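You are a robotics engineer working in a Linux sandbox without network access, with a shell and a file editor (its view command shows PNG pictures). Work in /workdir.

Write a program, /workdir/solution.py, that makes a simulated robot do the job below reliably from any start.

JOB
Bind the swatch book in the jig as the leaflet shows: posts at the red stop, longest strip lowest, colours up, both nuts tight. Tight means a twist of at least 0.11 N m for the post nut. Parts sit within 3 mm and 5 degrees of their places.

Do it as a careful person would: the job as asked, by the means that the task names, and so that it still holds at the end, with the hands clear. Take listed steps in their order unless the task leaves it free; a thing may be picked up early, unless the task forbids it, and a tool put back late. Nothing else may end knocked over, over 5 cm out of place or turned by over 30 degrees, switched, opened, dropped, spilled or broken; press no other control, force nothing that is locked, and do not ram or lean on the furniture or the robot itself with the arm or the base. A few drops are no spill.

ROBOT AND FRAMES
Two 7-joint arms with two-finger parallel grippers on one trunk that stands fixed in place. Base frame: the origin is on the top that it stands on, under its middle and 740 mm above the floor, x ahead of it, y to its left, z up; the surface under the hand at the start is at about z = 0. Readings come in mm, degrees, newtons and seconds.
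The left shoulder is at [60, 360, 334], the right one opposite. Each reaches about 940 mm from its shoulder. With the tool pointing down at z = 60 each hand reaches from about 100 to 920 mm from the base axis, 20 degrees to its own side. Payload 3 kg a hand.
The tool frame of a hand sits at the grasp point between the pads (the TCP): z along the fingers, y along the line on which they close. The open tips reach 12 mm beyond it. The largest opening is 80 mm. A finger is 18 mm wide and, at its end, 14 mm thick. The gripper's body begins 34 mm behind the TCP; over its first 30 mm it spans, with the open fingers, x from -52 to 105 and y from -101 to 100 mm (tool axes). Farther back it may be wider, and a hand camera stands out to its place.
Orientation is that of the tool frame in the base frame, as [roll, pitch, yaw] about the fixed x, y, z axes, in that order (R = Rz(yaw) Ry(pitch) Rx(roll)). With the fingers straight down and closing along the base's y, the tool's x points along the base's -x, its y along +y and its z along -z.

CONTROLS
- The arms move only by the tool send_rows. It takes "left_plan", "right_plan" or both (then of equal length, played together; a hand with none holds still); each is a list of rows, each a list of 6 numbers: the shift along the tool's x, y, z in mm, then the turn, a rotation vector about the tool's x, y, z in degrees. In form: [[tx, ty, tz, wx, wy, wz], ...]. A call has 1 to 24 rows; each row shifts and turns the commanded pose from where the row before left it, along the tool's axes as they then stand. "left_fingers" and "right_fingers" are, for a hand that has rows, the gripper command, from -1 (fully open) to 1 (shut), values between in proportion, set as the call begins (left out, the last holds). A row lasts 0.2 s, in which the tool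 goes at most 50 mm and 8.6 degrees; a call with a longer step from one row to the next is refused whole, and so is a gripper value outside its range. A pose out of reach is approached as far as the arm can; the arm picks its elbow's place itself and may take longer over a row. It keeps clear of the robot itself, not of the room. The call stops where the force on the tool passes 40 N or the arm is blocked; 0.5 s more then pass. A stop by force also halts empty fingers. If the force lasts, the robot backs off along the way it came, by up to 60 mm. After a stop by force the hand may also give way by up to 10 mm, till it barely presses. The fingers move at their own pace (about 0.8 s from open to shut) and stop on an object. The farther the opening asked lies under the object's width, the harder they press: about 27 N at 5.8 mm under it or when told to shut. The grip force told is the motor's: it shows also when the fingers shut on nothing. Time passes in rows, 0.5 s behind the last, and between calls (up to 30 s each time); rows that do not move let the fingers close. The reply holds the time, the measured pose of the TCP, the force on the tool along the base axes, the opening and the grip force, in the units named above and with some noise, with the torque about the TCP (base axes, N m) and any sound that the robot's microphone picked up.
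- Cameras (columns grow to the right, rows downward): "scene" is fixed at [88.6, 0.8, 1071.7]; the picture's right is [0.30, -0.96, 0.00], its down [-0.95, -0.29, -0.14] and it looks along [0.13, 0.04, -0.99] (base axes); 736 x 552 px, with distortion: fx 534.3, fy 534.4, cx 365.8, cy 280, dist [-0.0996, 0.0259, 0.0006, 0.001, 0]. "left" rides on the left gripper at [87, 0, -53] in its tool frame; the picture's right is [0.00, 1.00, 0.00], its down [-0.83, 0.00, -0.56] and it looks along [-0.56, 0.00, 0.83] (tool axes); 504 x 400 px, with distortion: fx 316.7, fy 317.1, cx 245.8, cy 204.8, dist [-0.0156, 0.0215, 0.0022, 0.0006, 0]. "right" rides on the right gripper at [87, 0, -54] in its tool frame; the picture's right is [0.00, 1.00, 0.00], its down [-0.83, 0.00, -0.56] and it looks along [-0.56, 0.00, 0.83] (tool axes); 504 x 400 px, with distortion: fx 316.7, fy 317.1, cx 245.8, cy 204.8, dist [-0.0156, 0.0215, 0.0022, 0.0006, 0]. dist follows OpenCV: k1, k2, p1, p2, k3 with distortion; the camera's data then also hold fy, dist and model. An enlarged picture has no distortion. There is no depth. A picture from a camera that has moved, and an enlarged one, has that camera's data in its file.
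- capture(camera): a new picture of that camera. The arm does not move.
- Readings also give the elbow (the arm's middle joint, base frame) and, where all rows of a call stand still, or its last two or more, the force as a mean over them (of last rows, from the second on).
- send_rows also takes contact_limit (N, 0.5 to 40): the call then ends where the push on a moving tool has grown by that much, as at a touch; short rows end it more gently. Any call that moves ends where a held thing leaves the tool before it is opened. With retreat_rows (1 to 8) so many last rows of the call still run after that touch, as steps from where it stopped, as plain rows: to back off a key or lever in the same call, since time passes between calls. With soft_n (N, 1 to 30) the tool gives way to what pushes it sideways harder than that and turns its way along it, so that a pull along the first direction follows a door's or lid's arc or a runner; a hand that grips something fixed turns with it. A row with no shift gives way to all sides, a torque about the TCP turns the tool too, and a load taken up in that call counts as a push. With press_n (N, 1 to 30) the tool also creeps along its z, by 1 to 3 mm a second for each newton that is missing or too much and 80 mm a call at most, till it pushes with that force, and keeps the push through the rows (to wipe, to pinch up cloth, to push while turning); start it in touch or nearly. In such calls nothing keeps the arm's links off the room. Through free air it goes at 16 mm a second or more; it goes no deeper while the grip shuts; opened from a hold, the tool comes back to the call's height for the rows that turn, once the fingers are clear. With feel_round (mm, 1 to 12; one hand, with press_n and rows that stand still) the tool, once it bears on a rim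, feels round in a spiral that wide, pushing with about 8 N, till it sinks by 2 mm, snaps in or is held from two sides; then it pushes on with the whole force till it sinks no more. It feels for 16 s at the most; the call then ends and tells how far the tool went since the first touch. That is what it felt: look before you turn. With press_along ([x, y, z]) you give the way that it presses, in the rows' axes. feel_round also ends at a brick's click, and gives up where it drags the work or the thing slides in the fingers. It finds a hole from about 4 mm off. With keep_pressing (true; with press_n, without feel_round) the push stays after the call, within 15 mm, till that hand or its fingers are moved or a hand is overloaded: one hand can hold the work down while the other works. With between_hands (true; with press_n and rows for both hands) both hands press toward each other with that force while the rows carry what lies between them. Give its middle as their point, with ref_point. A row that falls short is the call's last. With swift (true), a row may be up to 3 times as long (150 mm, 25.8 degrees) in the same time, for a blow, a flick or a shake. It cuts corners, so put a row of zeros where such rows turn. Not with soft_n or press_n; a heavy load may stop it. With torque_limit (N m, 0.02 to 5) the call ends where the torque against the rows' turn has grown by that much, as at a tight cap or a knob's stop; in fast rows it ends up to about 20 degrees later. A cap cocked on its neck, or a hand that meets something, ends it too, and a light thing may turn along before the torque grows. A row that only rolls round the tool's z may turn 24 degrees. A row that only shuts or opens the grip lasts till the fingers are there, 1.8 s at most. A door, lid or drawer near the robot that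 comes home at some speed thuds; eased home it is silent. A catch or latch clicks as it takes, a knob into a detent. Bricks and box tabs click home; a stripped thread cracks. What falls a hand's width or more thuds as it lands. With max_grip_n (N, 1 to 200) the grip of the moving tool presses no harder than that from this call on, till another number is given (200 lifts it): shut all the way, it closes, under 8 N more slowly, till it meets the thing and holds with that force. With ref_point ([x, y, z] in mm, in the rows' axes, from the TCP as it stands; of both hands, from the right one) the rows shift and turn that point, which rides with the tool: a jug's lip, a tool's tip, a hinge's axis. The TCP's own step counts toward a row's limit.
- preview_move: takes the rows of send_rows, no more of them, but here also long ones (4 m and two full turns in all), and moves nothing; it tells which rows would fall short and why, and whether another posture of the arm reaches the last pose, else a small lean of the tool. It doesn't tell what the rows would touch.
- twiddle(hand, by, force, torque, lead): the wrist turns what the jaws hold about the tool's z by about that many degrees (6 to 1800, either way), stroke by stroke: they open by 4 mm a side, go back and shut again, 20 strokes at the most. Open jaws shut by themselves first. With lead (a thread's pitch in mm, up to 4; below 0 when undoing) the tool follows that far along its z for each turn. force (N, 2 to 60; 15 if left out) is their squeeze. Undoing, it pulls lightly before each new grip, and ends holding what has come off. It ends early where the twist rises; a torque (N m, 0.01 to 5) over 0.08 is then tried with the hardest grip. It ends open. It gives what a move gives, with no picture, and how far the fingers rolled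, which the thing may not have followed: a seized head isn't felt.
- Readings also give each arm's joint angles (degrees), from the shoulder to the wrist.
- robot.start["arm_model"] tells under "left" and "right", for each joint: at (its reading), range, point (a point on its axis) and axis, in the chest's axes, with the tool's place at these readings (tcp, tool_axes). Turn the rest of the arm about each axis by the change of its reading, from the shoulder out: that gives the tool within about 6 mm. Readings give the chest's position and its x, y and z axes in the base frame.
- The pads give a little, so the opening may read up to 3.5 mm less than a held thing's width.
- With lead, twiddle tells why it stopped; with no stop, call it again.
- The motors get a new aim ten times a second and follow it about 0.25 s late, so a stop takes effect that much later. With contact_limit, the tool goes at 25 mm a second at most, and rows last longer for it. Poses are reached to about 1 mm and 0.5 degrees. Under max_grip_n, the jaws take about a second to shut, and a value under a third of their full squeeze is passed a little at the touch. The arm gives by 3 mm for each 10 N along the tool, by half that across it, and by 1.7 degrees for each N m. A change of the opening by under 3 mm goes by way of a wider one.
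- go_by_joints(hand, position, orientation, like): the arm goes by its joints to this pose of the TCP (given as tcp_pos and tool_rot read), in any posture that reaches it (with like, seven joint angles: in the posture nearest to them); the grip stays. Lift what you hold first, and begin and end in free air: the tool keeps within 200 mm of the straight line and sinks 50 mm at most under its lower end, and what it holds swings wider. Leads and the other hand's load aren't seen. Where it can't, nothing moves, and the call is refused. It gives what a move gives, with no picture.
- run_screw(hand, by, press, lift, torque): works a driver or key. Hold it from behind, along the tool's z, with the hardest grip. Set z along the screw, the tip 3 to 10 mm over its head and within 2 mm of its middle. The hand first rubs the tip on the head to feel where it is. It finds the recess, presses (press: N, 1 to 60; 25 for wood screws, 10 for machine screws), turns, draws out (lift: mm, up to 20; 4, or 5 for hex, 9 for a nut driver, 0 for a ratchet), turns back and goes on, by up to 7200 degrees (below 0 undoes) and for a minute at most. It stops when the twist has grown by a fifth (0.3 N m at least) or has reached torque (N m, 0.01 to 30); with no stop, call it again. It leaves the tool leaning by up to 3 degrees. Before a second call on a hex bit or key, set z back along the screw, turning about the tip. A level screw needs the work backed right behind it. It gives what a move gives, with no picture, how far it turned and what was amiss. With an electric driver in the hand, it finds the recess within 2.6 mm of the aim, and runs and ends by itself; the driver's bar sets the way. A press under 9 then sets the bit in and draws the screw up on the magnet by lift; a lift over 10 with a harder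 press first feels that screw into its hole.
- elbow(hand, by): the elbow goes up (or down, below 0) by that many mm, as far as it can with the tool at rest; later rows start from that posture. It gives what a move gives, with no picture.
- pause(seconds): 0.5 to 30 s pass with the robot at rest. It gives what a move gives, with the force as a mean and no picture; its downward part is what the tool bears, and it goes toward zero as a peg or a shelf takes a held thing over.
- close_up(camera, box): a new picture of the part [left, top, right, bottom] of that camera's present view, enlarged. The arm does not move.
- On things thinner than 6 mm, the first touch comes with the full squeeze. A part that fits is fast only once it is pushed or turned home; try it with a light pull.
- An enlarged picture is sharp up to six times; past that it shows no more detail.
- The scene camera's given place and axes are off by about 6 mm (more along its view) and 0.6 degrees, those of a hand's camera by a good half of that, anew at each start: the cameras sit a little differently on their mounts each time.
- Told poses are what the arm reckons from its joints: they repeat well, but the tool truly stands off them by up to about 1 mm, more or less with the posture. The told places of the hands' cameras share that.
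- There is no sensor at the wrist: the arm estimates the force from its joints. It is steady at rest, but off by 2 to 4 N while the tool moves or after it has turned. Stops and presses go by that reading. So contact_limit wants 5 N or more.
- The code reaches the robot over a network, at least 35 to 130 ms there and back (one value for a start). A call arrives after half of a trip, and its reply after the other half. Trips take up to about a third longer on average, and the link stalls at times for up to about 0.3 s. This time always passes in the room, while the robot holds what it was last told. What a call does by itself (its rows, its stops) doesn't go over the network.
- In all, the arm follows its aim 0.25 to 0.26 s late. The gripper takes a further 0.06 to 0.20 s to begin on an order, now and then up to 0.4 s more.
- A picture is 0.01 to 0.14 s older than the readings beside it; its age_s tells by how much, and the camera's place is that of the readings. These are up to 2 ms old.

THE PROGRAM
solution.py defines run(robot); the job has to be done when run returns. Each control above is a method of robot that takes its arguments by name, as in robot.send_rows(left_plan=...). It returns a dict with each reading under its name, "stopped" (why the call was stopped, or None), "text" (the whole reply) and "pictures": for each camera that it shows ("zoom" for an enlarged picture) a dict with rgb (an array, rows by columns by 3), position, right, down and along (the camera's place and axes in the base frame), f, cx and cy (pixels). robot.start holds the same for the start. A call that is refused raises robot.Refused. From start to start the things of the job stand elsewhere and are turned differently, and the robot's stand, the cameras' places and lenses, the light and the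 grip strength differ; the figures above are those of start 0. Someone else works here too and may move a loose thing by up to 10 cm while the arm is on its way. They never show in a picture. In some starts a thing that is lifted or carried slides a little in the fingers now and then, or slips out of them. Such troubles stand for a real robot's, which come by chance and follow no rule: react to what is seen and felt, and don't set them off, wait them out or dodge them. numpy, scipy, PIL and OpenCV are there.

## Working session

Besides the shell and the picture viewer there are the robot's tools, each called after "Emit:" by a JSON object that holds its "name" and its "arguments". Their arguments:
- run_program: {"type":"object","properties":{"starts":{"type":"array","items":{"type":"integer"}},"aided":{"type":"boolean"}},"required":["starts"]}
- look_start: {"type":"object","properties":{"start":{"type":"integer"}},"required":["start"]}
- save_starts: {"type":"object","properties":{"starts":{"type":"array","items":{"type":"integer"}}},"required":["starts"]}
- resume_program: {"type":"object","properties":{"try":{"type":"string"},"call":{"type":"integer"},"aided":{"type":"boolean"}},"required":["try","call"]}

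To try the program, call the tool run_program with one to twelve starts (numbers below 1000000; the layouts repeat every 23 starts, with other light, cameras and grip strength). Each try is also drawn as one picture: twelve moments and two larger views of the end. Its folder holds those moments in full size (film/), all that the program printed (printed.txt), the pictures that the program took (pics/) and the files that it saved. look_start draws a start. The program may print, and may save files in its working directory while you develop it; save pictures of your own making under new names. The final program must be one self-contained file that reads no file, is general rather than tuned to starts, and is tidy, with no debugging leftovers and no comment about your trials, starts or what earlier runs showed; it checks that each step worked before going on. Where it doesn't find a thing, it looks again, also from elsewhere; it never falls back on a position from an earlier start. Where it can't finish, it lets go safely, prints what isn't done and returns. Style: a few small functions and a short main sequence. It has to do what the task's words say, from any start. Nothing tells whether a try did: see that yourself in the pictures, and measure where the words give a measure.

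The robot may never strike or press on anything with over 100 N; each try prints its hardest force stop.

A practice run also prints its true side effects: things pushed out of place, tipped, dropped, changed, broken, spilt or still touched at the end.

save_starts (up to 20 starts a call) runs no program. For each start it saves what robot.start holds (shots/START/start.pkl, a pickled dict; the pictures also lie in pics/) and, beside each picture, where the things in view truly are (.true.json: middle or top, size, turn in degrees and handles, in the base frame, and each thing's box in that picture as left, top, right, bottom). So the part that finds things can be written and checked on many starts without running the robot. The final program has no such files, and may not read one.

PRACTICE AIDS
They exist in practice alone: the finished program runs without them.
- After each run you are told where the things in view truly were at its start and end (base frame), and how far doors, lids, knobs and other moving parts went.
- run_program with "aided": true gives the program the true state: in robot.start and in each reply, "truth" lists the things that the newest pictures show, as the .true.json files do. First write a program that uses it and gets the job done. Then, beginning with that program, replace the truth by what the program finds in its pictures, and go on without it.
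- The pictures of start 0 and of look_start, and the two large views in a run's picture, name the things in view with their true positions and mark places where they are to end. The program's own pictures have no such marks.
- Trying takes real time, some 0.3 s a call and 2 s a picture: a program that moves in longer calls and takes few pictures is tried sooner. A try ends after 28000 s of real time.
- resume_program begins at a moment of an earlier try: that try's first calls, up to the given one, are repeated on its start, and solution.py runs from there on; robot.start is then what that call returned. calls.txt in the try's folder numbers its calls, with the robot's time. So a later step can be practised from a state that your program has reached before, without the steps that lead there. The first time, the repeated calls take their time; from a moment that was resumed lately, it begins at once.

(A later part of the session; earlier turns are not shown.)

```bash
cd /workdir && cat src/c_arm.py src/d_bench.py
```

```text
# ---------------------------------------------------------------- an arm

class Arm:
    """One arm with its gripper and camera.

    Its posture is 0 with the wrist between base and hand, as usual. Close to its own base the arm
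    only reaches with the wrist swung round beyond the hand, one way (1) or the other (-1).
    """

    def __init__(self, robot, side):
        self.robot, self.side, self.sign = robot, side, 1 if side == "left" else -1
        self.model, self.chest = robot.start["arm_model"][side], shift(*robot.start["chest position"])
        self.shoulder = apply(self.chest, self.model["point"][0])
        self.base = shift(*self.shoulder[:2])
        self.rest = self.base @ turn(z=60 * self.sign) @ shift(360, 0, 300) @ DOWN
        self.ready = shift(460, 180 * self.sign, 330) @ turn(z=-90 * self.sign) @ DOWN
        self.read(robot.start)
        self.lens = robot.start["pictures"][side]
        camera = shift(*self.lens["position"])
        camera[:3, :3] = Rotation.from_matrix(
            np.c_[self.lens["right"], self.lens["down"], self.lens["along"]]).as_matrix()
        self.mount, self.balance, self.calibrated = inverse(self.pose) @ camera, np.ones(3), False

    def read(self, reply):
        self.pose = shift(*reply[self.side + "_tcp_pos"])
        self.pose[:3, :3] = Rotation.from_euler("xyz", reply[self.side + "_tool_rot"], degrees=True).as_matrix()
        self.opening = reply[self.side + "_gripper_width"]
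        self.loaded = self.opening > 12 and reply[self.side + "_gripper_force"] > 5
        self.joints, self.stopped = np.array(reply[self.side + "_joint angles"]), reply.get("stopped")
        self.posture = int(np.sign(self.joints[4])) if abs(self.joints[4]) > 90 and self.joints[5] < 12 else 0
        return reply

    def calibrate(self, picture):
        """Finds from the open fingers in a picture how the camera sits on its mount."""
        guesses = [shift(*self.mount[:3, :3] @ offset) for offset in grid(range(-6, 7, 3), range(-6, 7, 3), (-4, 0, 4))]
        fit = best_fit(View(picture, self.mount, np.ones(3)), fingers_outline(self.opening), guesses,
                       (4, 4, 4, 0.3, 0.3, 0.3), 2)
        self.balance = white_balance(picture)
        if fit.quality > 0.7:
            self.mount, self.calibrated = inverse(fit.pose) @ self.mount, True

    def look(self):
        box = [0, 0, *self.lens["rgb"].shape[1::-1]]
        picture = self.robot.close_up(camera=self.side, box=box)["pictures"]["zoom"]
        if not self.calibrated:
            self.calibrate(picture)
        feet = [ARM_FOOT + self.base[:3, 3] * (1, side, 1) for side in (1, -1)]
        return View(picture, self.pose @ self.mount, self.balance, finger_blocks(self.pose, self.opening) + feet)

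    def tool_at(self, joints):
        pose = shift(*self.model["tcp"])
        pose[:3, :3] = Rotation.from_matrix(np.transpose(self.model["tool_axes"])).as_matrix()
        for point, axis, angle in list(zip(self.model["point"], self.model["axis"], joints - self.model["at"]))[::-1]:
            pose = shift(*point) @ turn(*np.multiply(axis, angle)) @ inverse(shift(*point)) @ pose
        return self.chest @ pose

    def last_joint(self, tool, posture):
        """How far the last joint is from the middle of its range at a tool pose."""
        x, y, _ = apply(inverse(tool), self.shoulder)
        return wrap(self.sign * np.degrees(np.arctan2(y, x)) + 45 - 115 * posture)

    def bearing(self, pose):
        return np.angle(complex(*(pose[:2, 3] - self.shoulder[:2])), deg=True)

    def twist(self):
        return wrap(self.last_joint(self.pose, self.posture), self.joints[6] + 45)

    def column_gap(self, tool):
        return np.linalg.norm((apply(tool, HAND) - self.shoulder)[:, :2], axis=1).min() - COLUMN_RADIUS

    def leeway(self, way):
        """How far, up to a quarter turn, the hand can roll one way (1 or -1) before it meets the arm's column."""
        free = [self.column_gap(self.pose @ turn(z=way * roll)) > 0 for roll in range(15, 91, 15)]
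        return 15 * (free + [False]).index(False)

    def reaches(self, tool, posture):
        x, y, z = apply(inverse(tool), self.shoulder)
        radius, rise, twist = np.hypot(x, y), z + 207, abs(self.last_joint(tool, posture))
        if np.hypot(*(tool[:2, 3] - self.shoulder[:2] * (1, -1))) < 265 or self.column_gap(tool) < 0:
            return False
        if posture:
            flange = np.linalg.norm((apply(tool, (0, 0, -200)) - self.shoulder)[:2])
            return (min(radius, flange) > max(150, tool[2, 3] + 96) and radius < min(385, 290 - 2.7 * rise)
                    and tool[2, 3] < 135 and twist < 124 and tilt(tool) < 32)
        return (188 if 30 < tilt(tool) < 50 else 228) < np.hypot(radius - 88, rise) < 708 and twist < 150

    def postures(self, *tools):
        """The postures that reach all of these tool poses, the present one first."""
        return [posture for posture in (self.posture, 0, 1, -1) if all(self.reaches(tool, posture) for tool in tools)]

    def move(self, *poses, pace=40.0, opening=None, **options):
        """Goes straight through the poses at pace mm a row; False if it did not get there."""
        path = [self.pose]
        for pose in poses:
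            start, way = path[-1], between(path[-1], pose)
            count = int(max(np.linalg.norm(way[:3]) / pace, np.linalg.norm(way[3:]) / 8)) + 1
            path += [start @ shift(*step[:3]) @ turn(*step[3:]) for step in np.linspace(way / count, way, count)]
        if opening is not None:
            options[self.side + "_fingers"] = float(1 - opening / 40)
        for first in range(0, len(path) - 1, 24):
            leg = path[first:first + 25]
            options[self.side + "_plan"] = [between(*pair).tolist() for pair in zip(leg, leg[1:])]
            self.read(self.robot.send_rows(**options))
            if self.stopped or not close(self.pose, leg[-1], 5, 4):
                return False
        return True

    def fingers(self, opening):
        self.move(self.pose, opening=opening)

    def ease(self, tool):
        """Comes down on a pose in short steps, each of which takes out what the last one missed."""
        headroom = self.ascent(tool)[0][2, 3] - tool[2, 3]
        return all(self.move(shift(z=min(height, headroom)) @ tool, pace=15) or (height > 2 and not self.stopped)
                   for height in (7, 4, 2, 0))

    def ascent(self, pose):
        """Poses up to the carrying height; close to its base the arm must move outward to get there."""
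        spoke = pose[:2, 3] - self.shoulder[:2]
        radius = np.linalg.norm(spoke)
        return [raised(pose, min(CARRY, radius - 91)), shift(*spoke * max(0, 205 / radius - 1)) @ raised(pose)]

    def over(self, pose):
        return self.ascent(pose)[-1]

    def lift(self, **options):
        self.move(*self.ascent(self.pose), pace=20, **options)

    def route(self, target):
        """Poses up, round the arm's own base and down, turning the way that the last joint allows."""
        up, down = self.ascent(self.pose), self.ascent(target)[::-1]
        ends = [up[-1], down[0]]
        spokes = [complex(*(end[:2, 3] - self.shoulder[:2])) for end in ends]
        twist = self.last_joint(ends[1], self.posture) - self.twist()
        swing = wrap(heading(ends[1]) - heading(ends[0]), self.sign * twist + np.diff(np.angle(spokes, True))[0])
        lean = between(turn(z=swing) @ ends[0], ends[1])[3:]
        poses = up
        for share in np.linspace(0, 1, 2 + int(max(abs(swing) / 25, abs(spokes[1] - spokes[0]) / 78)))[1:-1]:
            pose = turn(z=share * swing) @ ends[0] @ turn(*share * lean)
            pose[:3, 3] = (1 - share) * ends[0][:3, 3] + share * ends[1][:3, 3]
            spoke = pose[:2, 3] - self.shoulder[:2]
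            pose[:2, 3] += spoke * max(0, (260 if self.posture else 330) / np.linalg.norm(spoke) - 1)
            poses.append(pose)
        return poses + down + [target]

    def stance(self, posture, bearing, twist):
        """The joints that hold the hand low beside the base, in the direction of a bearing."""
        joints = np.array([-74, 14, 84, 154, 149, -28, -28] if posture else [0, -9, 0, 165, 0, 24, 0], float)
        joints[::2] *= posture
        return joints + (-self.sign * bearing, 0, 0, 0, 0, 0, twist - 45)

    def swing(self, joints, tool=None):
        """Goes by the joints, in hops so short that a held part barely tips; a given tool pose is kept."""
        hops = 1 + int(abs(joints - self.joints)[:6].max() / (80 if tool is None and not self.loaded else 30))
        for like in np.linspace(self.joints, joints, hops + 1)[1:]:
            pose = self.tool_at(like) if tool is None else tool
            angles = Rotation.from_matrix(pose[:3, :3]).as_euler("xyz", degrees=True)
            try:
                self.read(self.robot.go_by_joints(hand=self.side, position=pose[:3, 3].tolist(),
                                                  orientation=angles.tolist(), like=like.tolist()))
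            except self.robot.Refused:
                continue

    def is_askew(self):
        if self.posture:
            return abs(self.joints[4]) < 135 and self.joints[3] > 145
        return abs(self.joints[[2, 4]]).max() > 60

    def straighten(self):
        """Brings an elbow that has wandered sideways back up, with the tool at rest."""
        joints = self.stance(self.posture, self.bearing(self.pose), self.twist())
        joints[:4] = joints[0] + 44 * self.posture, joints[1], 35 * self.posture, self.joints[3]
        self.swing(joints, self.pose)

    def glide(self, target, opening=None):
        """Follows the route to a pose, straightening the arm where it has wandered or falls short."""
        for attempt in range(3):
            if attempt or (self.posture == 0 and self.is_askew()):
                self.lift()
                self.straighten()
            if self.move(*self.route(target), opening=opening):
                return True
            if self.stopped and "blocked" not in self.stopped:
                break
        return False

    def change_posture(self, posture, target):
        """Swings the wrist round, off to one side where there is room for it."""
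        bearing = 50 if self.pose[1, 3] + target[1, 3] > 2 * self.shoulder[1] else -50
        if self.glide(self.tool_at(self.stance(self.posture, bearing, 58 * (posture - self.posture)))):
            if self.posture == 0 and abs(self.joints[2]) > 45:
                self.straighten()
            self.swing(self.stance(posture, bearing, 58 * (self.posture - posture)))
        return self.posture == posture

    def travel(self, target, *onward, opening=None):
        """Goes to a pose over the things on the table, in a posture that also reaches the onward poses."""
        posture = (self.postures(target, *onward) + self.postures(target) + [self.posture])[0]
        loaded = self.loaded and opening is None
        while posture != self.posture:
            if not self.change_posture(0 if self.posture else posture, target) or loaded > self.loaded:
                return False
        arrived = self.glide(target, opening)
        if arrived and self.posture and self.is_askew() and target[2, 3] > 80:
            self.straighten()
        return arrived

    def hold_out(self):
        """From the ready pose, turns the fingers towards the other hand."""
        self.straighten()
        return self.move(self.ready @ turn(y=-90) @ shift(z=150))

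    def park(self):
        return close(self.pose, self.rest, 20, 20) or self.travel(self.rest) or self.travel(self.rest)


# ---------------------------------------------------------------- the bench

def surface(part):
    """Points on a part, in its own frame."""
    if part in NUTS:
        return np.vstack([ring(0, z, radius, 12)[:, :3] for radius, z in NUT_PROFILE])
    face = grid(np.linspace(-0.5, 0.5, 23) * part.length, np.linspace(-0.5, 0.5, 5) * WIDTH)
    return np.r_[face, grid(hole_places(part), [0], (12, 24, POST_HEIGHT))] if part is BACK else face


def fixtures():
    """Points on the jig, the racks and the rest, in the frame of the jig."""
    racks = [x for x in range(-405, 406, 5) if abs(x) > 120]
    return np.vstack([edges[:, :3] for edges, _ in jig_outline(np.zeros(3))] + [
        grid(racks, (-28, -20, 20, 28), [RAIL_HEIGHT]), grid(racks, (-7, 7), [BOARD_HEIGHT]),
        grid((-64, -56, 56, 64), range(-140, -79, 5), [RAIL_HEIGHT]),
        grid(range(-50, 51, 10), (-120, -100), [BOARD_HEIGHT])])


def gap(points, low, high):
    """How far the nearest point is from a box."""
    return np.maximum(low - points, points - high).max(1).min(initial=99)


def room(obstacles, tool, opening, shut=0):
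    """How much room the gripper has at a pose, up to 6 mm, as its fingers go between two openings.

    The body's counts a quarter, and that in the nooks between the hand and its camera only just counts.
    """
    points = apply(inverse(tool), obstacles)
    points[:, 1] = abs(points[:, 1])
    points = points[(abs(points[:, 0] - 30) < 102) & (points[:, 1] < 122)]
    body = gap(points, (-52, -1, -200), (110, 101, -34)) / 4 + 1
    if body < 0.45:
        nook = min(gap(points, (-23, -1, -200), (23, 103, -34)), gap(points, (-53, -1, -200), (110, 19, -36)))
        body = max(body, min(0.3 + nook / 100, 0.3 + nook / 3, 0.45))
    over_table = apply(tool, grid((-52, 105), (-101, 101), [-34]))[:, 2].min() - 3
    return min(gap(points, (-9, shut / 2 - 1, -6), (9, opening / 2 + FINGER_THICK, FINGER_TIP - 2)),
               gap(points, (-11, opening / 2 + 7, -34), (11, opening / 2 + 30, -8)), body, over_table / 4, 6)


class Bench:
    """The two arms and what they have seen of the table."""

    def __init__(self, robot):
        self.arms = [Arm(robot, "left"), Arm(robot, "right")]
        self.ground = {paint: np.zeros((len(MAP_X), len(MAP_Y)), np.float32) for paint in ("table", "paper")}
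        self.loose, self.bound, self.sought, self.failures = {}, [], [], []
        self.jig = self.book = self.fixed = None

    def make_way_for(self, arm):
        if not all(other.park() for other in self.arms if other is not arm):
            raise Unfinished("one arm cannot get out of the other's way")

    def chart(self, view):
        for paint, image in self.ground.items():
            np.maximum(image, from_above(view, view.paint(paint), 0), out=image)

    def share_of(self, paint, points):
        return sample(self.ground[paint], (points[:, 1::-1] - (MAP_Y[0], MAP_X[0])) / CELL).mean()

    def leaflets(self):
        """Points on the leaflets, which lean back from where the table behind the jig meets paper."""
        foot = np.roll(self.ground["table"], 2, 0) * np.roll(self.ground["paper"], -2, 0) > 0.3
        foot = cv2.morphologyEx(np.uint8(foot), cv2.MORPH_OPEN, np.ones((1, 7)))
        foot = cv2.dilate(foot, np.ones((1, 15))) * (MAP_X > self.jig[0, 3] + 170)[:, None]
        feet = [(MAP_X[column.argmax()] + 5, y) for column, y in zip(foot.T[::4], MAP_Y[::4]) if column.any()]
        return np.reshape([(x + 0.58 * z, y, z) for x, y in feet for z in range(0, 160, 12)], (-1, 3))

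    def strangers(self):
        """Points round whatever else covers the table: it is taken to be low, but far back as tall as a can."""
        far = self.jig[0, 3] + 300
        covered = np.uint8(self.ground["table"] - self.ground["paper"] * (MAP_X > far)[:, None] < 0.3)
        covered = cv2.morphologyEx(cv2.morphologyEx(covered, cv2.MORPH_CLOSE, None), cv2.MORPH_OPEN, np.ones((3, 7)))
        rims = grid(MAP_X, MAP_Y)[(covered > cv2.erode(covered, None)).ravel()][::3]
        rims = rims[KDTree(self.obstacles(None)[:, :2]).query(rims[:, :2])[0] > 24]
        return np.vstack([rims + (0, 0, 18)] + [rims[rims[:, 0] > far] + (0, 0, z) for z in (45, 70, 95)])

    def note_fixed(self):
        """Gathers points on all that is not to be moved."""
        feet = [apply(arm.base, ARM_FOOT) for arm in self.arms]
        trunk = [ring(0, z, 50, 24)[:, :3] for z in range(0, 250, 40)]
        self.fixed = apply(self.jig, fixtures())
        self.fixed = np.vstack([self.fixed, self.strangers(), self.leaflets(), *feet, *trunk])

    def note_jig(self, views):
        fits = [fit for fit in map(find_jig, views) if fit]
        if fits:
            self.jig = level(max(fits, key=lambda fit: fit.quality).pose, 0)
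            self.book = self.jig @ shift(z=BED_HEIGHT + THICK)
        return bool(fits)

    def note_book(self, view):
        """Measures in a close view where the book is, or where the empty jig will hold it."""
        if self.bound:
            covered = THICK * (min(len(self.bound), len(PLATES)) - 1)
            nuts = len(self.bound) - len(PLATES)
            posts = posts_outline(covered, hole_places(BACK)[slice(None) if nuts < 0 else slice(nuts, nuts + 1)])
            offsets = (-3, 0, 3) if nuts < 0 else [0]
            guesses = [level(self.book, BED_HEIGHT + THICK) @ shift(*offset) for offset in grid(offsets, offsets)]
            rough = best_fit(view, posts, guesses, (1.5, 1.5, 0.1, 0.1, 0.1, 0.3), 2.5).pose
            pose, quality, _ = fit_outline(view, posts, rough, (1.5, 1.5, 0.5, 0.1, 0.1, 0.3), 1.5)
        else:
            pose, quality, _ = best_fit(view, jig_outline, [self.jig @ shift(y=y) for y in (-4, 0, 4)],
                                        (3, 3, 0.7, 0.1, 0.1, 0.6), 4)
            pose = pose @ shift(z=BED_HEIGHT + THICK)
        if quality > 0.5:
            self.book = level(pose)

    def obstacles(self, but):
        poses = {**self.loose, **{part: self.seat(part) for part in self.bound}}
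        return np.vstack([self.fixed] + [apply(pose, surface(part)) for part, pose in poses.items() if part != but])

    def seat(self, part):
        """Where a part belongs."""
        if part in NUTS:
            return self.book @ shift(hole_places(BACK)[NUTS.index(part)], 0, THICK * (len(PLATES) - 1))
        return self.book @ shift((BACK.length - part.length) / 2, 0, THICK * PLATES.index(part))

    def find(self, part, views, floors=(0,)):
        """Seeks a part all over some views, a plate also upside down; a nut is not taken for the other nut."""
        taken = [self.loose.get(nut, self.seat(nut)) for nut in NUTS if part in NUTS and nut != part]
        for view in views * (part in NUTS and len(self.bound) >= len(PLATES)):
            view.hide(apply(self.book, BRASSY_STEPS))
        for overturned in (False, True)[:1 + (part in PLATES[1:])]:
            fits = [fit for view, floor in product(views, floors) for fit in find_part(view, part, floor, overturned)
                    if (abs(between(self.jig, fit.pose)[:2]) < WORK_AREA).all()
                    and not any(view.in_line(fit.pose, pose) for pose in taken)]
            if fits:
                self.loose[part] = max(fits, key=lambda fit: fit.support).pose
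                return True
        return False

    def is_seated(self, part):
        limits = ((2.2, 2.2, 2, 2.5, 1, 1.5) if part is BACK else
                  (3, 3, 3, 4, 2, 3) if part in PLATES else (5, 5, 9, 30, 30, 181))
        return (abs(between(self.seat(part), self.loose[part])) < limits).all()

    def sight(self, part, view):
        """Brings the parts in a close view up to date; tells whether this one is there and not yet in its place."""
        self.chart(view)
        for other, pose in list(self.loose.items()):
            in_view = view.shows(view.clear, apply(pose, surface(other))).mean() > 0.6
            fit = fit_part(view, other, lookalikes(other, pose)) if in_view or other == part else None
            if fit:
                self.loose[other] = fit.pose
            elif other == part:
                del self.loose[part]
        if part not in self.loose:
            self.find(part, [view], FLOORS)
        if part in self.loose and self.is_seated(part):
            self.bound.append(part)
            del self.loose[part]
        return part in self.loose

    def look_from(self, x, y, z, lean):
        arm = self.arms[int(y < 100)]
        self.make_way_for(arm)
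        arm.travel(shift(x, y, z) @ DOWN @ turn(y=lean), opening=80)
        view = arm.look()
        self.chart(view)
        return view

    def search(self, part):
        """Looks over the table from above, round after round, till the jig and this part are found."""
        first = self.sought.count(part) % len(LOOKOUTS)
        self.sought.append(part)
        for x, z, lean, ys in LOOKOUTS[first:] + LOOKOUTS[:first]:
            views = [self.look_from(x, y, z, lean) for y in ys]
            if self.jig is None and self.note_jig(views):
                self.note_jig([self.look_from(*self.jig[:2, 3] + (55, 0), 140, 27)])
            if self.jig is not None:
                for missing in PLATES + NUTS:
                    if missing not in self.loose and missing not in self.bound:
                        self.find(missing, views)
                if part in self.loose or self.find(part, views, FLOORS):
                    self.note_fixed()
                    return
        raise Unfinished("I cannot find " + ("the jig" if self.jig is None else "it"))
```

```bash
cd /workdir && cat src/e_plan.py
```

```text
# ---------------------------------------------------------------- choosing a grip

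# place: distance from a plate's end with the holes; yaw, lean: of the tool against the part;
# depth: how far the finger tips reach below the part's frame; span: what the fingers close on.
Grip = namedtuple("Grip", "place yaw lean depth span cost")
END_GRIP = Grip(11, 0, 40, 6, WIDTH, 18)        # keeps the hand beyond the end of a jig that stands close to an arm


def grips(part, pose):
    if part in NUTS and tilt(pose) > 45:
        return [Grip(part.length / 2, yaw, lean, -5, part.length, cost)
                for yaw, lean, cost in ((180, -20, 0), (180, 0, 12), (0, 0, 35))]
    if part in NUTS:
        return [Grip(part.length / 2, yaw, 0, -2, part.length, 0) for yaw in range(0, 360, 30)]
    places = [place for place in part.length / 2 + np.arange(-80, 81, 8) if 20 < place < part.length - 9]
    best = part.length / 3 + 14
    edges = [Grip(place, yaw, lean, depth, WIDTH,
                  abs(place - best) / 10 + abs(lean) / 2 + 4 * (depth < 5) + 15 * (place > 90))
             for place, yaw, lean, depth in product(places, (0, 180), (0, -20, 20), (7, 3))]
    posts = [Grip(np.mean(HOLES), yaw, 0, -10, 58, -5) for yaw in (90, -90)]
    return edges + (posts if part is BACK else [END_GRIP])


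def opening_for(grip):
    return grip.span + (6 if grip.span == WIDTH else 12)


def finger_tips(opening):
    """Points on the end faces of the fingers."""
    return grid((-7, 0, 7), np.outer((-1, 1), opening / 2 + np.array([0, 6, 12])).ravel(), [FINGER_TIP])


def bite(pose, tool):
    """How far the pads reach below the top of a plate, on the worse side."""
    pads = apply(inverse(upper_face(pose)) @ tool, grid((-7, 7), (-24, 24), [FINGER_TIP]))
    return -pads[:, 2].reshape(2, 2).min(0).max()


def footing(nut):
    """The level frame under the knurl of a nut; if the nut lies on its side, x points to its top."""
    x, y, _ = apply(nut, (0, 0, NUT_KNURL))
    return shift(x, y, apply(nut, (0, 0, NUT_MIDDLE))[2] - NUT_MIDDLE) @ turn(z=heading(nut))


def upright(part, pose):
    return footing(pose) if part in NUTS else upper_face(pose)


def is_skewed(held):
    return abs(held[1, 2]) > 0.1


def grasp(part, pose, grip):
    """The tool pose for a grip, as deep as the table allows.

    Where a plate lies rolled with one edge on the table, the fingers stay nearly upright.
    """
    pose = upright(part, pose)
    roll = np.degrees(np.arcsin(pose[2, 1]))
    for unroll in (0, np.clip(roll, -3, 3) - roll):
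        tool = (pose @ shift(part.length / 2 - grip.place) @ turn(x=unroll) @ turn(z=grip.yaw) @ DOWN
                @ turn(y=grip.lean) @ shift(z=grip.depth + 0.45 * abs(unroll) - FINGER_TIP))
        tool = shift(z=max(0.0, -0.7 - apply(tool, finger_tips(opening_for(grip)))[:, 2].min())) @ tool
        if grip.span != WIDTH or bite(pose, tool) > 2.5:
            break
    return tool


def placings(part, seat, held):
    """The tool poses that put a held part on a seat."""
    return [seat @ turn(z=yaw) @ inverse(held) for yaw in (range(0, 360, 30) if part in NUTS else [0])]


def awkwardness(arm, tool, postures):
    return 3 * (0 not in postures) + 40 / (4 + max(0.0, arm.column_gap(tool)))


def placing_cost(arm, obstacles, tool, opening, postures):
    """How awkward it is to let go at a tool pose, coming from one of some postures; inf if it cannot be done."""
    able = arm.postures(tool, arm.over(tool))
    space = room(obstacles, shift(z=8) @ tool, opening, opening - 16) if able else 0
    if space < 0.5:
        return np.inf
    return 3 / space + awkwardness(arm, tool, able) + 6 * set(able).isdisjoint(postures)


def binding_cost(bench, arm, part, held, postures, obstacles):
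    """The least cost of bringing a held part to its seat, and the tool pose there."""
    if is_skewed(held) or held[2, 2] > -0.7 or (part in PLATES[1:] and part.length / 2 - inverse(held)[0, 3] > 97):
        return np.inf, None
    opening = part.length + 12 if part in NUTS else WIDTH + 8
    return min(((placing_cost(arm, obstacles, tool, opening, postures), tool)
                for tool in placings(part, bench.seat(part), held)), key=lambda option: option[0])


def can_seat(bench, part):
    """Whether either hand, with any grip, has room to put a part on its seat."""
    seat, obstacles = bench.seat(part), bench.obstacles(part)
    return any(binding_cost(bench, arm, part, inverse(grasp(part, seat, grip)) @ seat, [0], obstacles)[0] < np.inf
               for grip, arm in product(grips(part, seat), bench.arms))


def gripping_cost(obstacles, pose, grip, tool):
    """How risky a grip is; BLOCKED or more if the fingers do not seem to get to it, inf if they surely do not."""
    space = min(room(obstacles, at, opening_for(grip)) for at in (tool, raised(tool)))
    lack = max(0.3 - space, (7 if grip is END_GRIP else 1.8) - bite(pose, tool) if grip.span == WIDTH else 0, 0)
    return np.inf if lack > 3 else grip.cost + 8 / max(space, 0.3) + BLOCKED * (lack > 0) + 30 * lack


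def effort(arm, tool):
    way = between(arm.pose, tool)
    return np.linalg.norm(way[:3]) / 400 + np.linalg.norm(way[3:]) / 120


def is_alike(first, second):
    """Whether two grips put the fingers in much the same place."""
    return abs(first.place - second.place) < 12 and (first.yaw - second.yaw) % 180 == 0


def choose(bench, part, pose):
    """The cheapest cost, arm and grip for a part at a pose. From DETOUR on, the part must be set down between."""
    obstacles, options = bench.obstacles(part), [(np.inf, None, None)]
    failures = [(arm, grip) for arm, grip, where in bench.failures if close(where, pose, 12, 10)]
    for grip in grips(part, pose):
        tool = grasp(part, pose, grip)
        cost = gripping_cost(obstacles, pose, grip, tool)
        for arm in bench.arms:
            postures = arm.postures(tool, arm.over(tool))
            if postures:
                onward = binding_cost(bench, arm, part, inverse(tool) @ pose, postures, obstacles)[0]
                tried = sum(2.5 * is_alike(old, grip) + ((who, old.yaw) == (arm, grip.yaw)) for who, old in failures)
                awkward = effort(arm, tool) + awkwardness(arm, tool, postures)
                options.append((cost + min(onward, DETOUR) + min(tried, 10) * tried + awkward, arm, grip))
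    return min(options, key=lambda option: option[0])


def off_racks(obstacles):
    return obstacles[~np.isin(obstacles[:, 2], (RAIL_HEIGHT, BOARD_HEIGHT))]


def bare_spots(bench, part, near):
    """The poses in which a part would lie free on the bare table, or a plate across a rack; the nearest first."""
    obstacles, height = bench.obstacles(part), 0 if part in NUTS else THICK
    spots = [shift(x, y, height) @ turn(z=yaw)
             for x, y, yaw in grid(range(140, 460, 20), range(-460, 760, 20), range(0, 360, 90))]
    spots += [bench.jig @ shift(side * x, 0, RAIL_HEIGHT + THICK) @ turn(z=yaw) @ shift(5)
              for x, side, yaw in grid(range(160, 381, 10), (-1, 1), (-90, 90)) if part in PLATES[1:]]
    area = grid(np.linspace(-1, 1, 15) * (part.length / 2 + 20), np.linspace(-1, 1, 9) * (32 if part in NUTS else 46))
    for spot in sorted(spots, key=lambda spot: np.linalg.norm(between(spot, near) / (1, 1, 1, 3, 3, 3))):
        on_rack = spot[2, 3] > RAIL_HEIGHT
        if on_rack or bench.share_of("table", apply(spot, area)) > 0.98:
            points = apply(inverse(level(spot, 0)), off_racks(obstacles) if on_rack else obstacles)
            if gap(points, area.min(0) - (0, 0, 20), area.max(0) + (0, 0, 60)) > 0:
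                yield spot


def free_spot(bench, arm, part, held):
    """A place to set a held part down, if possible one from which it can go straight to its seat."""
    obstacles, best = bench.obstacles(part), (np.inf, None)
    usable = (spot for spot in bare_spots(bench, part, arm.pose @ held)
              if placing_cost(arm, obstacles, spot @ inverse(held), WIDTH + 12, [arm.posture]) < np.inf)
    for count, spot in enumerate(usable):
        best = min(best, (choose(bench, part, spot)[0], spot), key=lambda option: option[0])
        if best[0] < min(25 + count, DETOUR):
            break
    return best[1]


def flattening(bench, arm, plate):
    """The least step aside, and lift on the way, that bring a rolled plate to lie flat within the fingers' reach."""
    pose, obstacles = upper_face(bench.loose[plate]), bench.obstacles(plate)
    low, high = np.array([-plate.length / 2, -WIDTH / 2, -THICK]), np.array([plate.length / 2, WIDTH / 2, 60])
    ways = grid(range(-120, 121, 8), range(-120, 121, 8), (5, 20))
    for x, y, lift in sorted(ways, key=lambda way: np.linalg.norm(way * (1, 1, 3))):
        spot = level(shift(x, y) @ pose, THICK)
        ground = apply(spot, surface(plate))
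        ground = ground[(abs(apply(inverse(pose), ground)) > high + 8).any(1)]
        if (gap(apply(inverse(spot), obstacles), low, high) > 6
                and len(ground) and bench.share_of("table", ground) > 0.9
                and arm.reaches(shift(x, y) @ arm.pose, arm.posture)
                and all(gap(apply(inverse(shift(share * x, share * y, lift) @ pose), obstacles), low, high) > 0
                        and room(obstacles, shift(share * x, share * y, lift * (share < 1)) @ arm.pose, WIDTH + 6) > 0
                        for share in np.linspace(0.2, 1, 5))
                and choose(bench, plate, spot)[0] < BLOCKED):
            return shift(x, y), shift(z=lift)
    return None


def tipping(bench, arm, nut):
    """A tipped tool pose low over the bare table, with room for the wrist among the things of the job."""
    obstacles = bench.obstacles(nut)
    for spot, aside in product(bare_spots(bench, nut, level(arm.pose)), (0, -40, 40, -80, 80)):
        down = shift(*spot[:2, 3], 39) @ turn(z=arm.bearing(spot) + aside) @ DOWN
        tool = down @ turn(y=TIPPING)
        along, across, _ = apply(inverse(bench.jig) @ tool, (0, 0, -270))
        if (abs(along) < 420 and abs(across) < 240 and abs(arm.last_joint(down, 0)) < 130
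                and 0 in arm.postures(shift(z=70) @ down, tool)
                and min(room(obstacles, shift(z=8) @ tool @ shift(z=-back), WIDTH) for back in (0, 90)) > 0):
            return tool
    return None


def top_of(part, pose):
    return footing(pose) @ shift(z=2 * NUT_MIDDLE) if part in NUTS else upper_face(pose)


def stages(pose, step):
    return [shift(*share * step[:3, 3]) @ pose for share in np.linspace(0, 1, 6)]


def pressing(bench, part, step):
    """The cheapest cost, arm, tool pose and opening with which the finger tips press on a part and slide it by a step.

    Both press on its middle or, where that is out of reach, one reaches out to a corner.
    """
    obstacles, top, best = bench.obstacles(None), top_of(part, bench.loose[part]), (np.inf, None, None, None)
    others = bench.obstacles(part)
    corners = grid((-1, 1), (-1, 1), (-1, 1)) * (part.length / 2 - 12, 14, 20 + FINGER_THICK / 2)
    for x, y, finger in [(0, 0, 0)] + list(corners) * (part in PLATES):
        opening, lean = (40, -10) if finger else (PRESS_OPENING, 0)
        for arm, yaw in product(bench.arms, range(0, 360, 15)):
            tool = level(top @ shift(x, y)) @ turn(z=yaw) @ DOWN @ turn(y=lean) @ shift(0, finger, -FINGER_TIP)
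            if (arm.postures(tool, step @ tool)
                    and all(room(others, shift(z=3) @ at, opening) > 0 for at in stages(tool, step))):
                cost = effort(arm, tool) + 40 * abs(top[:, 2] @ tool[:, 1])
                cost += sum(placing_cost(arm, obstacles, at, opening, [arm.posture]) for at in (tool, step @ tool))
                best = min(best, (cost, arm, tool, opening), key=lambda option: option[0])
        if best[0] < np.inf:
            break
    return best


def is_rolled(part, pose):
    return part in PLATES and abs(pose[2, 1]) > 0.1


def slides_freely(bench, part, step):
    """Whether a part meets nothing as it slides by a step, and stays on the rails if it lies on them.

    It cannot be drawn down a steep slope of its own face: the fingers would slip.
    """
    top, points = top_of(part, bench.loose[part]), bench.obstacles(part)
    rolled = is_rolled(part, top)
    if top[:3, 2] @ step[:3, 3] > 0.25 * np.linalg.norm(step[:3, 3]):
        return False
    if part in PLATES and top[2, 3] > 8 and not rolled:
        points = off_racks(points)
        before, after = (abs(between(bench.jig, at)[1]) for at in (top, step @ top))
        if after > max(14, before + 2):
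            return False
    corner = np.array([part.length / 2, min(part.length, WIDTH) / 2 * top[2, 2], 50])
    gaps = []
    for pose in stages(top, step):
        beneath = rolled & (apply(inverse(pose), points)[:, 2] < -THICK)
        gaps.append(gap(apply(inverse(level(pose)), points[~beneath]), -corner, corner))
    return min(gaps) >= min(gaps[0] - 0.5, -3 if rolled else 2)


def clearing(bench, part, movable, slides):
    """The least cost of gripping a part after so many slides of the movable parts, with the first part and its step."""
    if slides == 0:
        return choose(bench, part, bench.loose[part])
    best = np.inf, None, None
    for distance in (10, 20, 40, 80, 120):
        for other, angle in product(movable, range(0, 360, 45)):
            before = bench.loose[other]
            way = turn(z=angle + heading(before if is_rolled(other, before) else bench.jig))
            step = shift(*apply(way, (distance, 0, 0)))
            cost = pressing(bench, other, step)[0] if slides_freely(bench, other, step) else np.inf
            if cost < np.inf:
                bench.loose[other] = step @ before
                cost += distance / 8 + clearing(bench, part, movable, slides - 1)[0]
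                bench.loose[other] = before
                best = min(best, (cost, other, step), key=lambda option: option[0])
        if best[0] < 50 * slides:
            break
    return best
```

```bash
cd /workdir && cat src/f_task.py
```

```text
# ---------------------------------------------------------------- handling parts

def in_hand(arm, part, held, view=None):
    """The pose of a held part in the tool frame; None if it is gone or no longer sits much as it did."""
    if not arm.loaded:
        return None
    view = view or arm.look()
    guesses = [arm.pose @ turn(y=lean) @ held for lean in ((0, -8, 8) if part in PLATES else [0])]
    fit = (fit_part(view, part, guesses, 4) or fit_part(view, part, guesses, 10)
           or fit_part(view, part, guesses, 4, least=0.47))
    return inverse(arm.pose) @ fit.pose if fit else None


def lay_flat(bench, arm, plate):
    """Moves a plate that is gripped askew just off what it leans on; carried far, it would twist out."""
    way = flattening(bench, arm, plate)
    if way:
        (step, lift), start = way, arm.pose
        arm.move(lift @ start, lift @ step @ start, shift(z=2) @ step @ start, pace=5, contact_limit=15)
        bench.loose[plate] = shift(*(arm.pose - start)[:2, 3]) @ level(bench.loose[plate], THICK)
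        let_go(arm)
    return bool(way)


def shove(bench, arm, plate):
    """Pushes a steeply rolled plate, which may twist in a grip, off what it leans on, if the open fingers have room."""
    top, obstacles = upper_face(bench.loose[plate]), bench.obstacles(plate)
    step = shift(*35 * top[:2, 2] / np.linalg.norm(top[:2, 2]))
    for start in (raised(arm.pose, z) for z in np.arange(arm.pose[2, 3] + 2, top[2, 3] + FINGER_TIP + 7, 2)):
        if all(room(obstacles, at, arm.opening, arm.opening) > 2 for at in stages(start, step)):
            arm.move(start, step @ start, pace=4, contact_limit=10)
            arm.lift()
            return True
    return False


def pick(bench, arm, part, grip):
    """Grips a part under the hand and lifts it; gives its pose in the tool frame, or None."""
    above = grasp(part, bench.loose[part], grip) @ shift(z=-28)
    if not (arm.move(*arm.ascent(above)[::-1], above, opening=opening_for(grip)) and bench.sight(part, arm.look())):
        return None
    pose = bench.loose[part]
    tool = grasp(part, pose, grip)
    start = tool @ shift(z=-11 if grip.span == WIDTH else -20)
    if not (close(tool @ shift(z=-28), above, 6, 6) and arm.ease(start)):
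        return None
    arm.move(tool, pace=2, contact_limit=8)
    if grip.span == WIDTH and abs(tool[:, 1] @ pose[:, 2]) > 0.32 and shove(bench, arm, part):
        return None
    if between(arm.pose, tool)[2] < 2.2 or (grip.span == WIDTH and bite(pose, arm.pose) > 1):
        arm.fingers(0)
        if arm.stopped:
            arm.fingers(0)
        if -8 < arm.opening - grip.span < 2:
            held = inverse(arm.pose) @ pose
            if grip.span == WIDTH and is_skewed(held) and lay_flat(bench, arm, part):
                return None
            arm.move(shift(z=30) @ arm.pose, pace=10)
            seen = in_hand(arm, part, held)
            return held if seen is None and arm.loaded else seen
        arm.fingers(max(opening_for(grip), arm.opening + 6))
    arm.move(above)
    return None


def hover(bench, arm, part, tool):
    """Brings a hand over a tool pose and looks; tells whether the part is there."""
    bench.make_way_for(arm)
    return arm.travel(arm.over(tool), tool, opening=80) and bench.sight(part, arm.look())


def slide(bench, part, step):
    """Presses the finger tips on a part and slides it along; it lags a little behind them."""
    _, arm, tool, opening = pressing(bench, part, step)
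    bench.make_way_for(arm)
    if arm.travel(shift(z=18) @ tool, tool, step @ tool, opening=opening):
        arm.move(shift(z=-5) @ tool, pace=2, contact_limit=6)
        start, lag = arm.pose, 4 * step[:3, 3] / np.linalg.norm(step[:3, 3])
        arm.move(start, start, start, shift(*lag) @ step @ start, pace=3, press_n=7)
        bench.loose[part] = shift(*(arm.pose - start)[:2, 3] - lag[:2]) @ bench.loose[part]
    arm.lift()


def make_room(bench, part):
    """Looks closely at a part that seems hemmed in and, if it is, slides it or a neighbour; False if it cannot."""
    _, arm, tool, _ = pressing(bench, part, shift())
    if not (arm and hover(bench, arm, part, tool)) or choose(bench, part, bench.loose[part])[0] < BLOCKED:
        return bool(arm)
    near = [other for other, pose in bench.loose.items() if close(pose, bench.loose[part], 130, 181)]
    for movable, slides in ((near, 1), ([part], 2)):
        cost, other, step = clearing(bench, part, movable, slides)
        if cost < (BLOCKED if slides == 1 else choose(bench, part, bench.loose[part])[0]):
            slide(bench, other, step)
            return True
    return False


def fetch(bench, part):
    """One try at picking a part up; gives the arm and the part's pose in its tool frame, which is None if it failed."""
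    held, hemmed_in = None, False
    for looks in range(4):
        cost, arm, grip = choose(bench, part, bench.loose[part])
        if cost >= BLOCKED and not hemmed_in:
            hemmed_in = True
            if make_room(bench, part):
                return None, None
        if arm is None:
            del bench.loose[part]
            return None, None
        pose = bench.loose[part]
        tool = grasp(part, pose, grip)
        if looks and close(arm.pose, arm.over(tool), 40, 35) and arm.reaches(tool, arm.posture):
            held = pick(bench, arm, part, grip)
            break
        if not hover(bench, arm, part, tool):
            break
    if held is None or cost >= DETOUR:
        bench.failures.append((arm, grip, pose))
    return arm, held


def resting(part, seat, held):
    """The tool pose that brings a held part as near its seat as the finger tips allow."""
    tool = seat @ inverse(held)
    tips = apply(inverse(held), grid((-9, 9), (-40, 40), [FINGER_TIP]))[:, 2].min()
    return shift(z=max(0.3, 0.8 - tips - (0 if part in NUTS else THICK))) @ tool


def let_go(arm):
    arm.fingers(np.clip(arm.opening + 9, NUT_OPENING, 80))
    arm.lift()


def unload(arm):
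    """Lowers whatever the hand still holds till it touches, and lets go of it."""
    if arm.loaded:
        arm.move(shift(z=FINGER_TIP - arm.pose[2, 3]) @ arm.pose, pace=5, contact_limit=8)
        let_go(arm)


def set_down(bench, arm, part, held, origin):
    """Lays a held part on the bare table, or else where it came from."""
    held, origin = inverse(arm.pose) @ upright(part, arm.pose @ held), upright(part, origin)
    for spot in (free_spot(bench, arm, part, held), origin):
        tool = None if spot is None else resting(part, spot, held)
        if tool is not None and arm.loaded and arm.travel(shift(z=8) @ tool, tool):
            arm.move(tool, pace=2, contact_limit=8)
            let_go(arm)
            bench.loose[part] = spot
    unload(arm)


def tip_over(bench, arm, nut):
    """Gives a toppled nut a quarter turn towards its foot and lets it go just above the table."""
    tool = tipping(bench, arm, nut)
    if tool is None:
        return
    above = shift(z=70) @ tool
    if arm.travel(above @ turn(y=-TIPPING), tool) and arm.move(above, tool, contact_limit=10):
        arm.fingers(WIDTH)
        bench.loose[nut] = level(tool, 0)
    if tilt(arm.pose) > 10:
        arm.move(above, above @ turn(y=-TIPPING))


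def hand_over(bench, giver, plate, held):
    """Lets the other hand take an overturned plate from its coloured side; gives the arm that holds it, and how."""
    taker = bench.arms[giver is bench.arms[0]]
    seen = in_hand(giver, plate, held) if giver.travel(giver.ready) and taker.travel(taker.ready) else None
    if seen is not None and giver.hold_out() and taker.hold_out():
        pose, place = giver.pose @ seen, inverse(seen)[0, 3]
        place += 24 if plate.length / 2 - place > 54 else -24
        tool = min((pose @ shift(place, 0, 5) @ turn(z=yaw) @ DOWN for yaw in (0, 180)),
                   key=lambda tool: effort(taker, tool))
        if taker.move(tool @ shift(z=-25), opening=WIDTH + 14) and taker.move(tool, pace=4, contact_limit=10):
            taker.fingers(0)
        if taker.loaded:
            held = inverse(taker.pose) @ giver.pose @ seen
            giver.fingers(WIDTH + 14)
    for arm in (giver, taker) if taker.loaded else (taker, giver):
        if tilt(arm.pose) > 30:
            arm.move(arm.pose @ shift(z=-60), arm.ready)
    return taker if taker.loaded else giver, held


def look_at_book(bench, arm, part, held, tool):
    """Holds a nut over its post, or a plate beside its seat, and measures it and the book in one picture."""
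    middle = apply(inverse(tool) @ bench.book, (np.mean(hole_places(BACK)), 0, 0))
    obstacles = bench.obstacles(part)
    stands = [raised(tool @ shift(middle[0] - ahead, middle[1] + aside), 85)
              for ahead in (35, 10) for aside in (-55, 55) if part in PLATES]
    stands += [raised(tool, 85), arm.over(tool @ shift(y=55))]
    stand = min(stands, key=lambda stand: (not arm.postures(stand, tool), room(obstacles, stand, WIDTH) < 5))
    if not (arm.travel(stand, tool) or (arm.loaded and arm.travel(arm.over(tool), tool))):
        return None
    view = arm.look()
    held = in_hand(arm, part, held, view)
    if held is not None:
        view.hide(apply(arm.pose @ held, np.r_[surface(part), surface(part) - (0, 0, THICK)]))
        bench.note_book(view)
    return held


def lay_in_jig(bench, arm, part, held):
    """Lowers the back cover and rubs it round under a light push, so that it drops between the stops."""
    seat = bench.seat(part)
    if not arm.ease(shift(z=5) @ seat @ inverse(held)):
        return False
    arm.move(seat @ inverse(held), pace=2, contact_limit=8)
    arm.move(arm.pose, arm.pose, arm.pose, press_n=6)
    height = arm.pose[2, 3] - (seat @ inverse(held))[2, 3]
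    corners = np.array([(-1, -1), (-1, 1), (1, 1), (1, -1), (0, 0)]) * RUB
    arm.move(*[seat @ shift(x, y, height) @ inverse(held) for x, y in corners], pace=0.85, press_n=6)
    return True


def thread(bench, arm, part, held):
    """Lowers a plate over both posts; tells whether they have come through its holes."""
    seat = bench.seat(part)
    tips = POST_HEIGHT - THICK * (PLATES.index(part) - 1)
    for x, y in AIMS:
        tool = seat @ shift(x, y) @ inverse(held)
        if not arm.ease(shift(z=tips + 2) @ tool):
            return False
        arm.move(shift(z=tips - 6) @ tool, pace=1.5, contact_limit=8)
        held = in_hand(arm, part, held)
        if held is None:
            return False
        holes = apply(inverse(seat) @ arm.pose @ held, grid(hole_places(part), [0]))
        if holes[:, 2].max() < tips - 3 and abs(holes[:, 1]).max() < 3:
            end = resting(part, seat @ shift(x / 2, y / 2), held)
            if not arm.move(end, pace=4, contact_limit=12):
                arm.move(end, pace=4, contact_limit=8)
            return True
        arm.move(shift(z=8) @ arm.pose)
    return False


def turn_tight(bench, arm, nut):
    """Turns the nut between the fingers till the twist stops them; gives how far that was, or None.

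    Close to the arm's base the strokes are kept short, since long ones swing the wrist against it.
    """
    rolled, middle = 0, shift(*arm.pose[:2, 3], bench.seat(nut)[2, 3] + NUT_HOLD)
    short = abs(arm.posture)
    for _ in range(60 if short else 8):
        stroke = max(6, arm.leeway(1)) if short else 720
        reply = arm.read(arm.robot.twiddle(hand=arm.side, by=stroke, force=15, torque=TWIST, lead=PITCH))
        rolled += reply["fingers rolled"]
        if arm.stopped:
            return rolled if "torque asked" in arm.stopped else None
        if not arm.move(middle @ turn(z=heading(arm.pose) + short * arm.leeway(-1)) @ DOWN):
            break
    return None


def screw_on(bench, arm, part, held):
    """Sets a nut on the tip of its post and runs it down; tells whether the tip went in."""
    seat = bench.seat(part)
    tip = POST_HEIGHT - THICK * (len(PLATES) - 1)
    for aside, ahead in AIMS[1:]:
        tool = min(placings(part, seat, held), key=lambda tool: abs(between(arm.pose, tool)[5])) @ shift(ahead, aside)
        if not arm.ease(shift(z=tip + 2) @ tool):
            return False
        arm.move(shift(z=tip - 5.5) @ tool, pace=0.7, contact_limit=5.5)
        held = in_hand(arm, part, held)
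        if held is None:
            return False
        if between(seat, arm.pose @ held)[2] < tip - 2.5:
            turn_tight(bench, arm, part)
            return True
        arm.move(shift(z=8) @ arm.pose)
    return False


def deliver(bench, arm, part, held):
    """Puts a held part in its place or, failing that, on the table, and looks where it has ended up."""
    put = lay_in_jig if part is BACK else screw_on if part in NUTS else thread
    origin = bench.loose.pop(part)
    if part in PLATES and held[2, 2] > 0:
        arm, held = hand_over(bench, arm, part, held)
        bench.make_way_for(arm)
    cost, tool = binding_cost(bench, arm, part, held, [arm.posture], bench.obstacles(part))
    if cost < np.inf:
        seen = look_at_book(bench, arm, part, held, tool)
        if seen is not None and put(bench, arm, part, seen):
            let_go(arm)
    elif part in NUTS and held[2, 2] > -0.7:
        tip_over(bench, arm, part)
    if arm.loaded:
        set_down(bench, arm, part, held, origin)
    arm.lift(opening=80)
    bench.loose.setdefault(part, bench.seat(part))
    bench.sight(part, arm.look())


def bind(bench, part):
    """Brings one part to its place in the book, trying again till it is seen there."""
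    bench.failures.clear()
    for _ in range(TRIES):
        if part not in bench.loose:
            bench.search(part)
        if not can_seat(bench, part):
            raise Unfinished("no hand has room over its place")
        arm, held = fetch(bench, part)
        if held is not None:
            deliver(bench, arm, part, held)
        if part in bench.bound:
            return
    raise Unfinished("I could not bring it to its place")


def try_nut(bench, nut):
    """Takes hold of a nut on its post and tightens it; tells whether it was tight already."""
    obstacles = bench.obstacles(nut)
    options = product(bench.arms, placings(nut, bench.seat(nut), inverse(shift(z=NUT_HOLD) @ DOWN)))
    arm, tool = min(options, key=lambda option: effort(*option) + placing_cost(
        option[0], obstacles, option[1], NUT_OPENING, [option[0].posture]))
    bench.make_way_for(arm)
    if not (arm.travel(arm.over(tool), tool, opening=NUT_OPENING)
            and arm.move(arm.ascent(tool)[0], tool, pace=4, contact_limit=10)):
        raise Unfinished("I cannot get at the " + nut.name)
    rolled = turn_tight(bench, arm, nut)
    let_go(arm)
    return rolled is not None and rolled < 45


def tighten(bench):
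    """Tries both nuts in turn till neither gives any more."""
    if not any(all([try_nut(bench, nut) for nut in NUTS]) for _ in range(4)):
        raise Unfinished("the nuts do not get tight")


def run(robot):
    bench = Bench(robot)
    try:
        for part in PLATES + NUTS:
            bind(bench, part)
        tighten(bench)
        print("The swatch book is bound.")
    except (Unfinished, robot.Refused) as reason:
        left = [part.name for part in PLATES + NUTS if part not in bench.bound] + ["tightening the nuts"]
        print(f"Stopped at: {left[0]} ({reason}). Not done: {', '.join(left)}.")
    for arm in bench.arms:
        unload(arm)
        arm.park()
```

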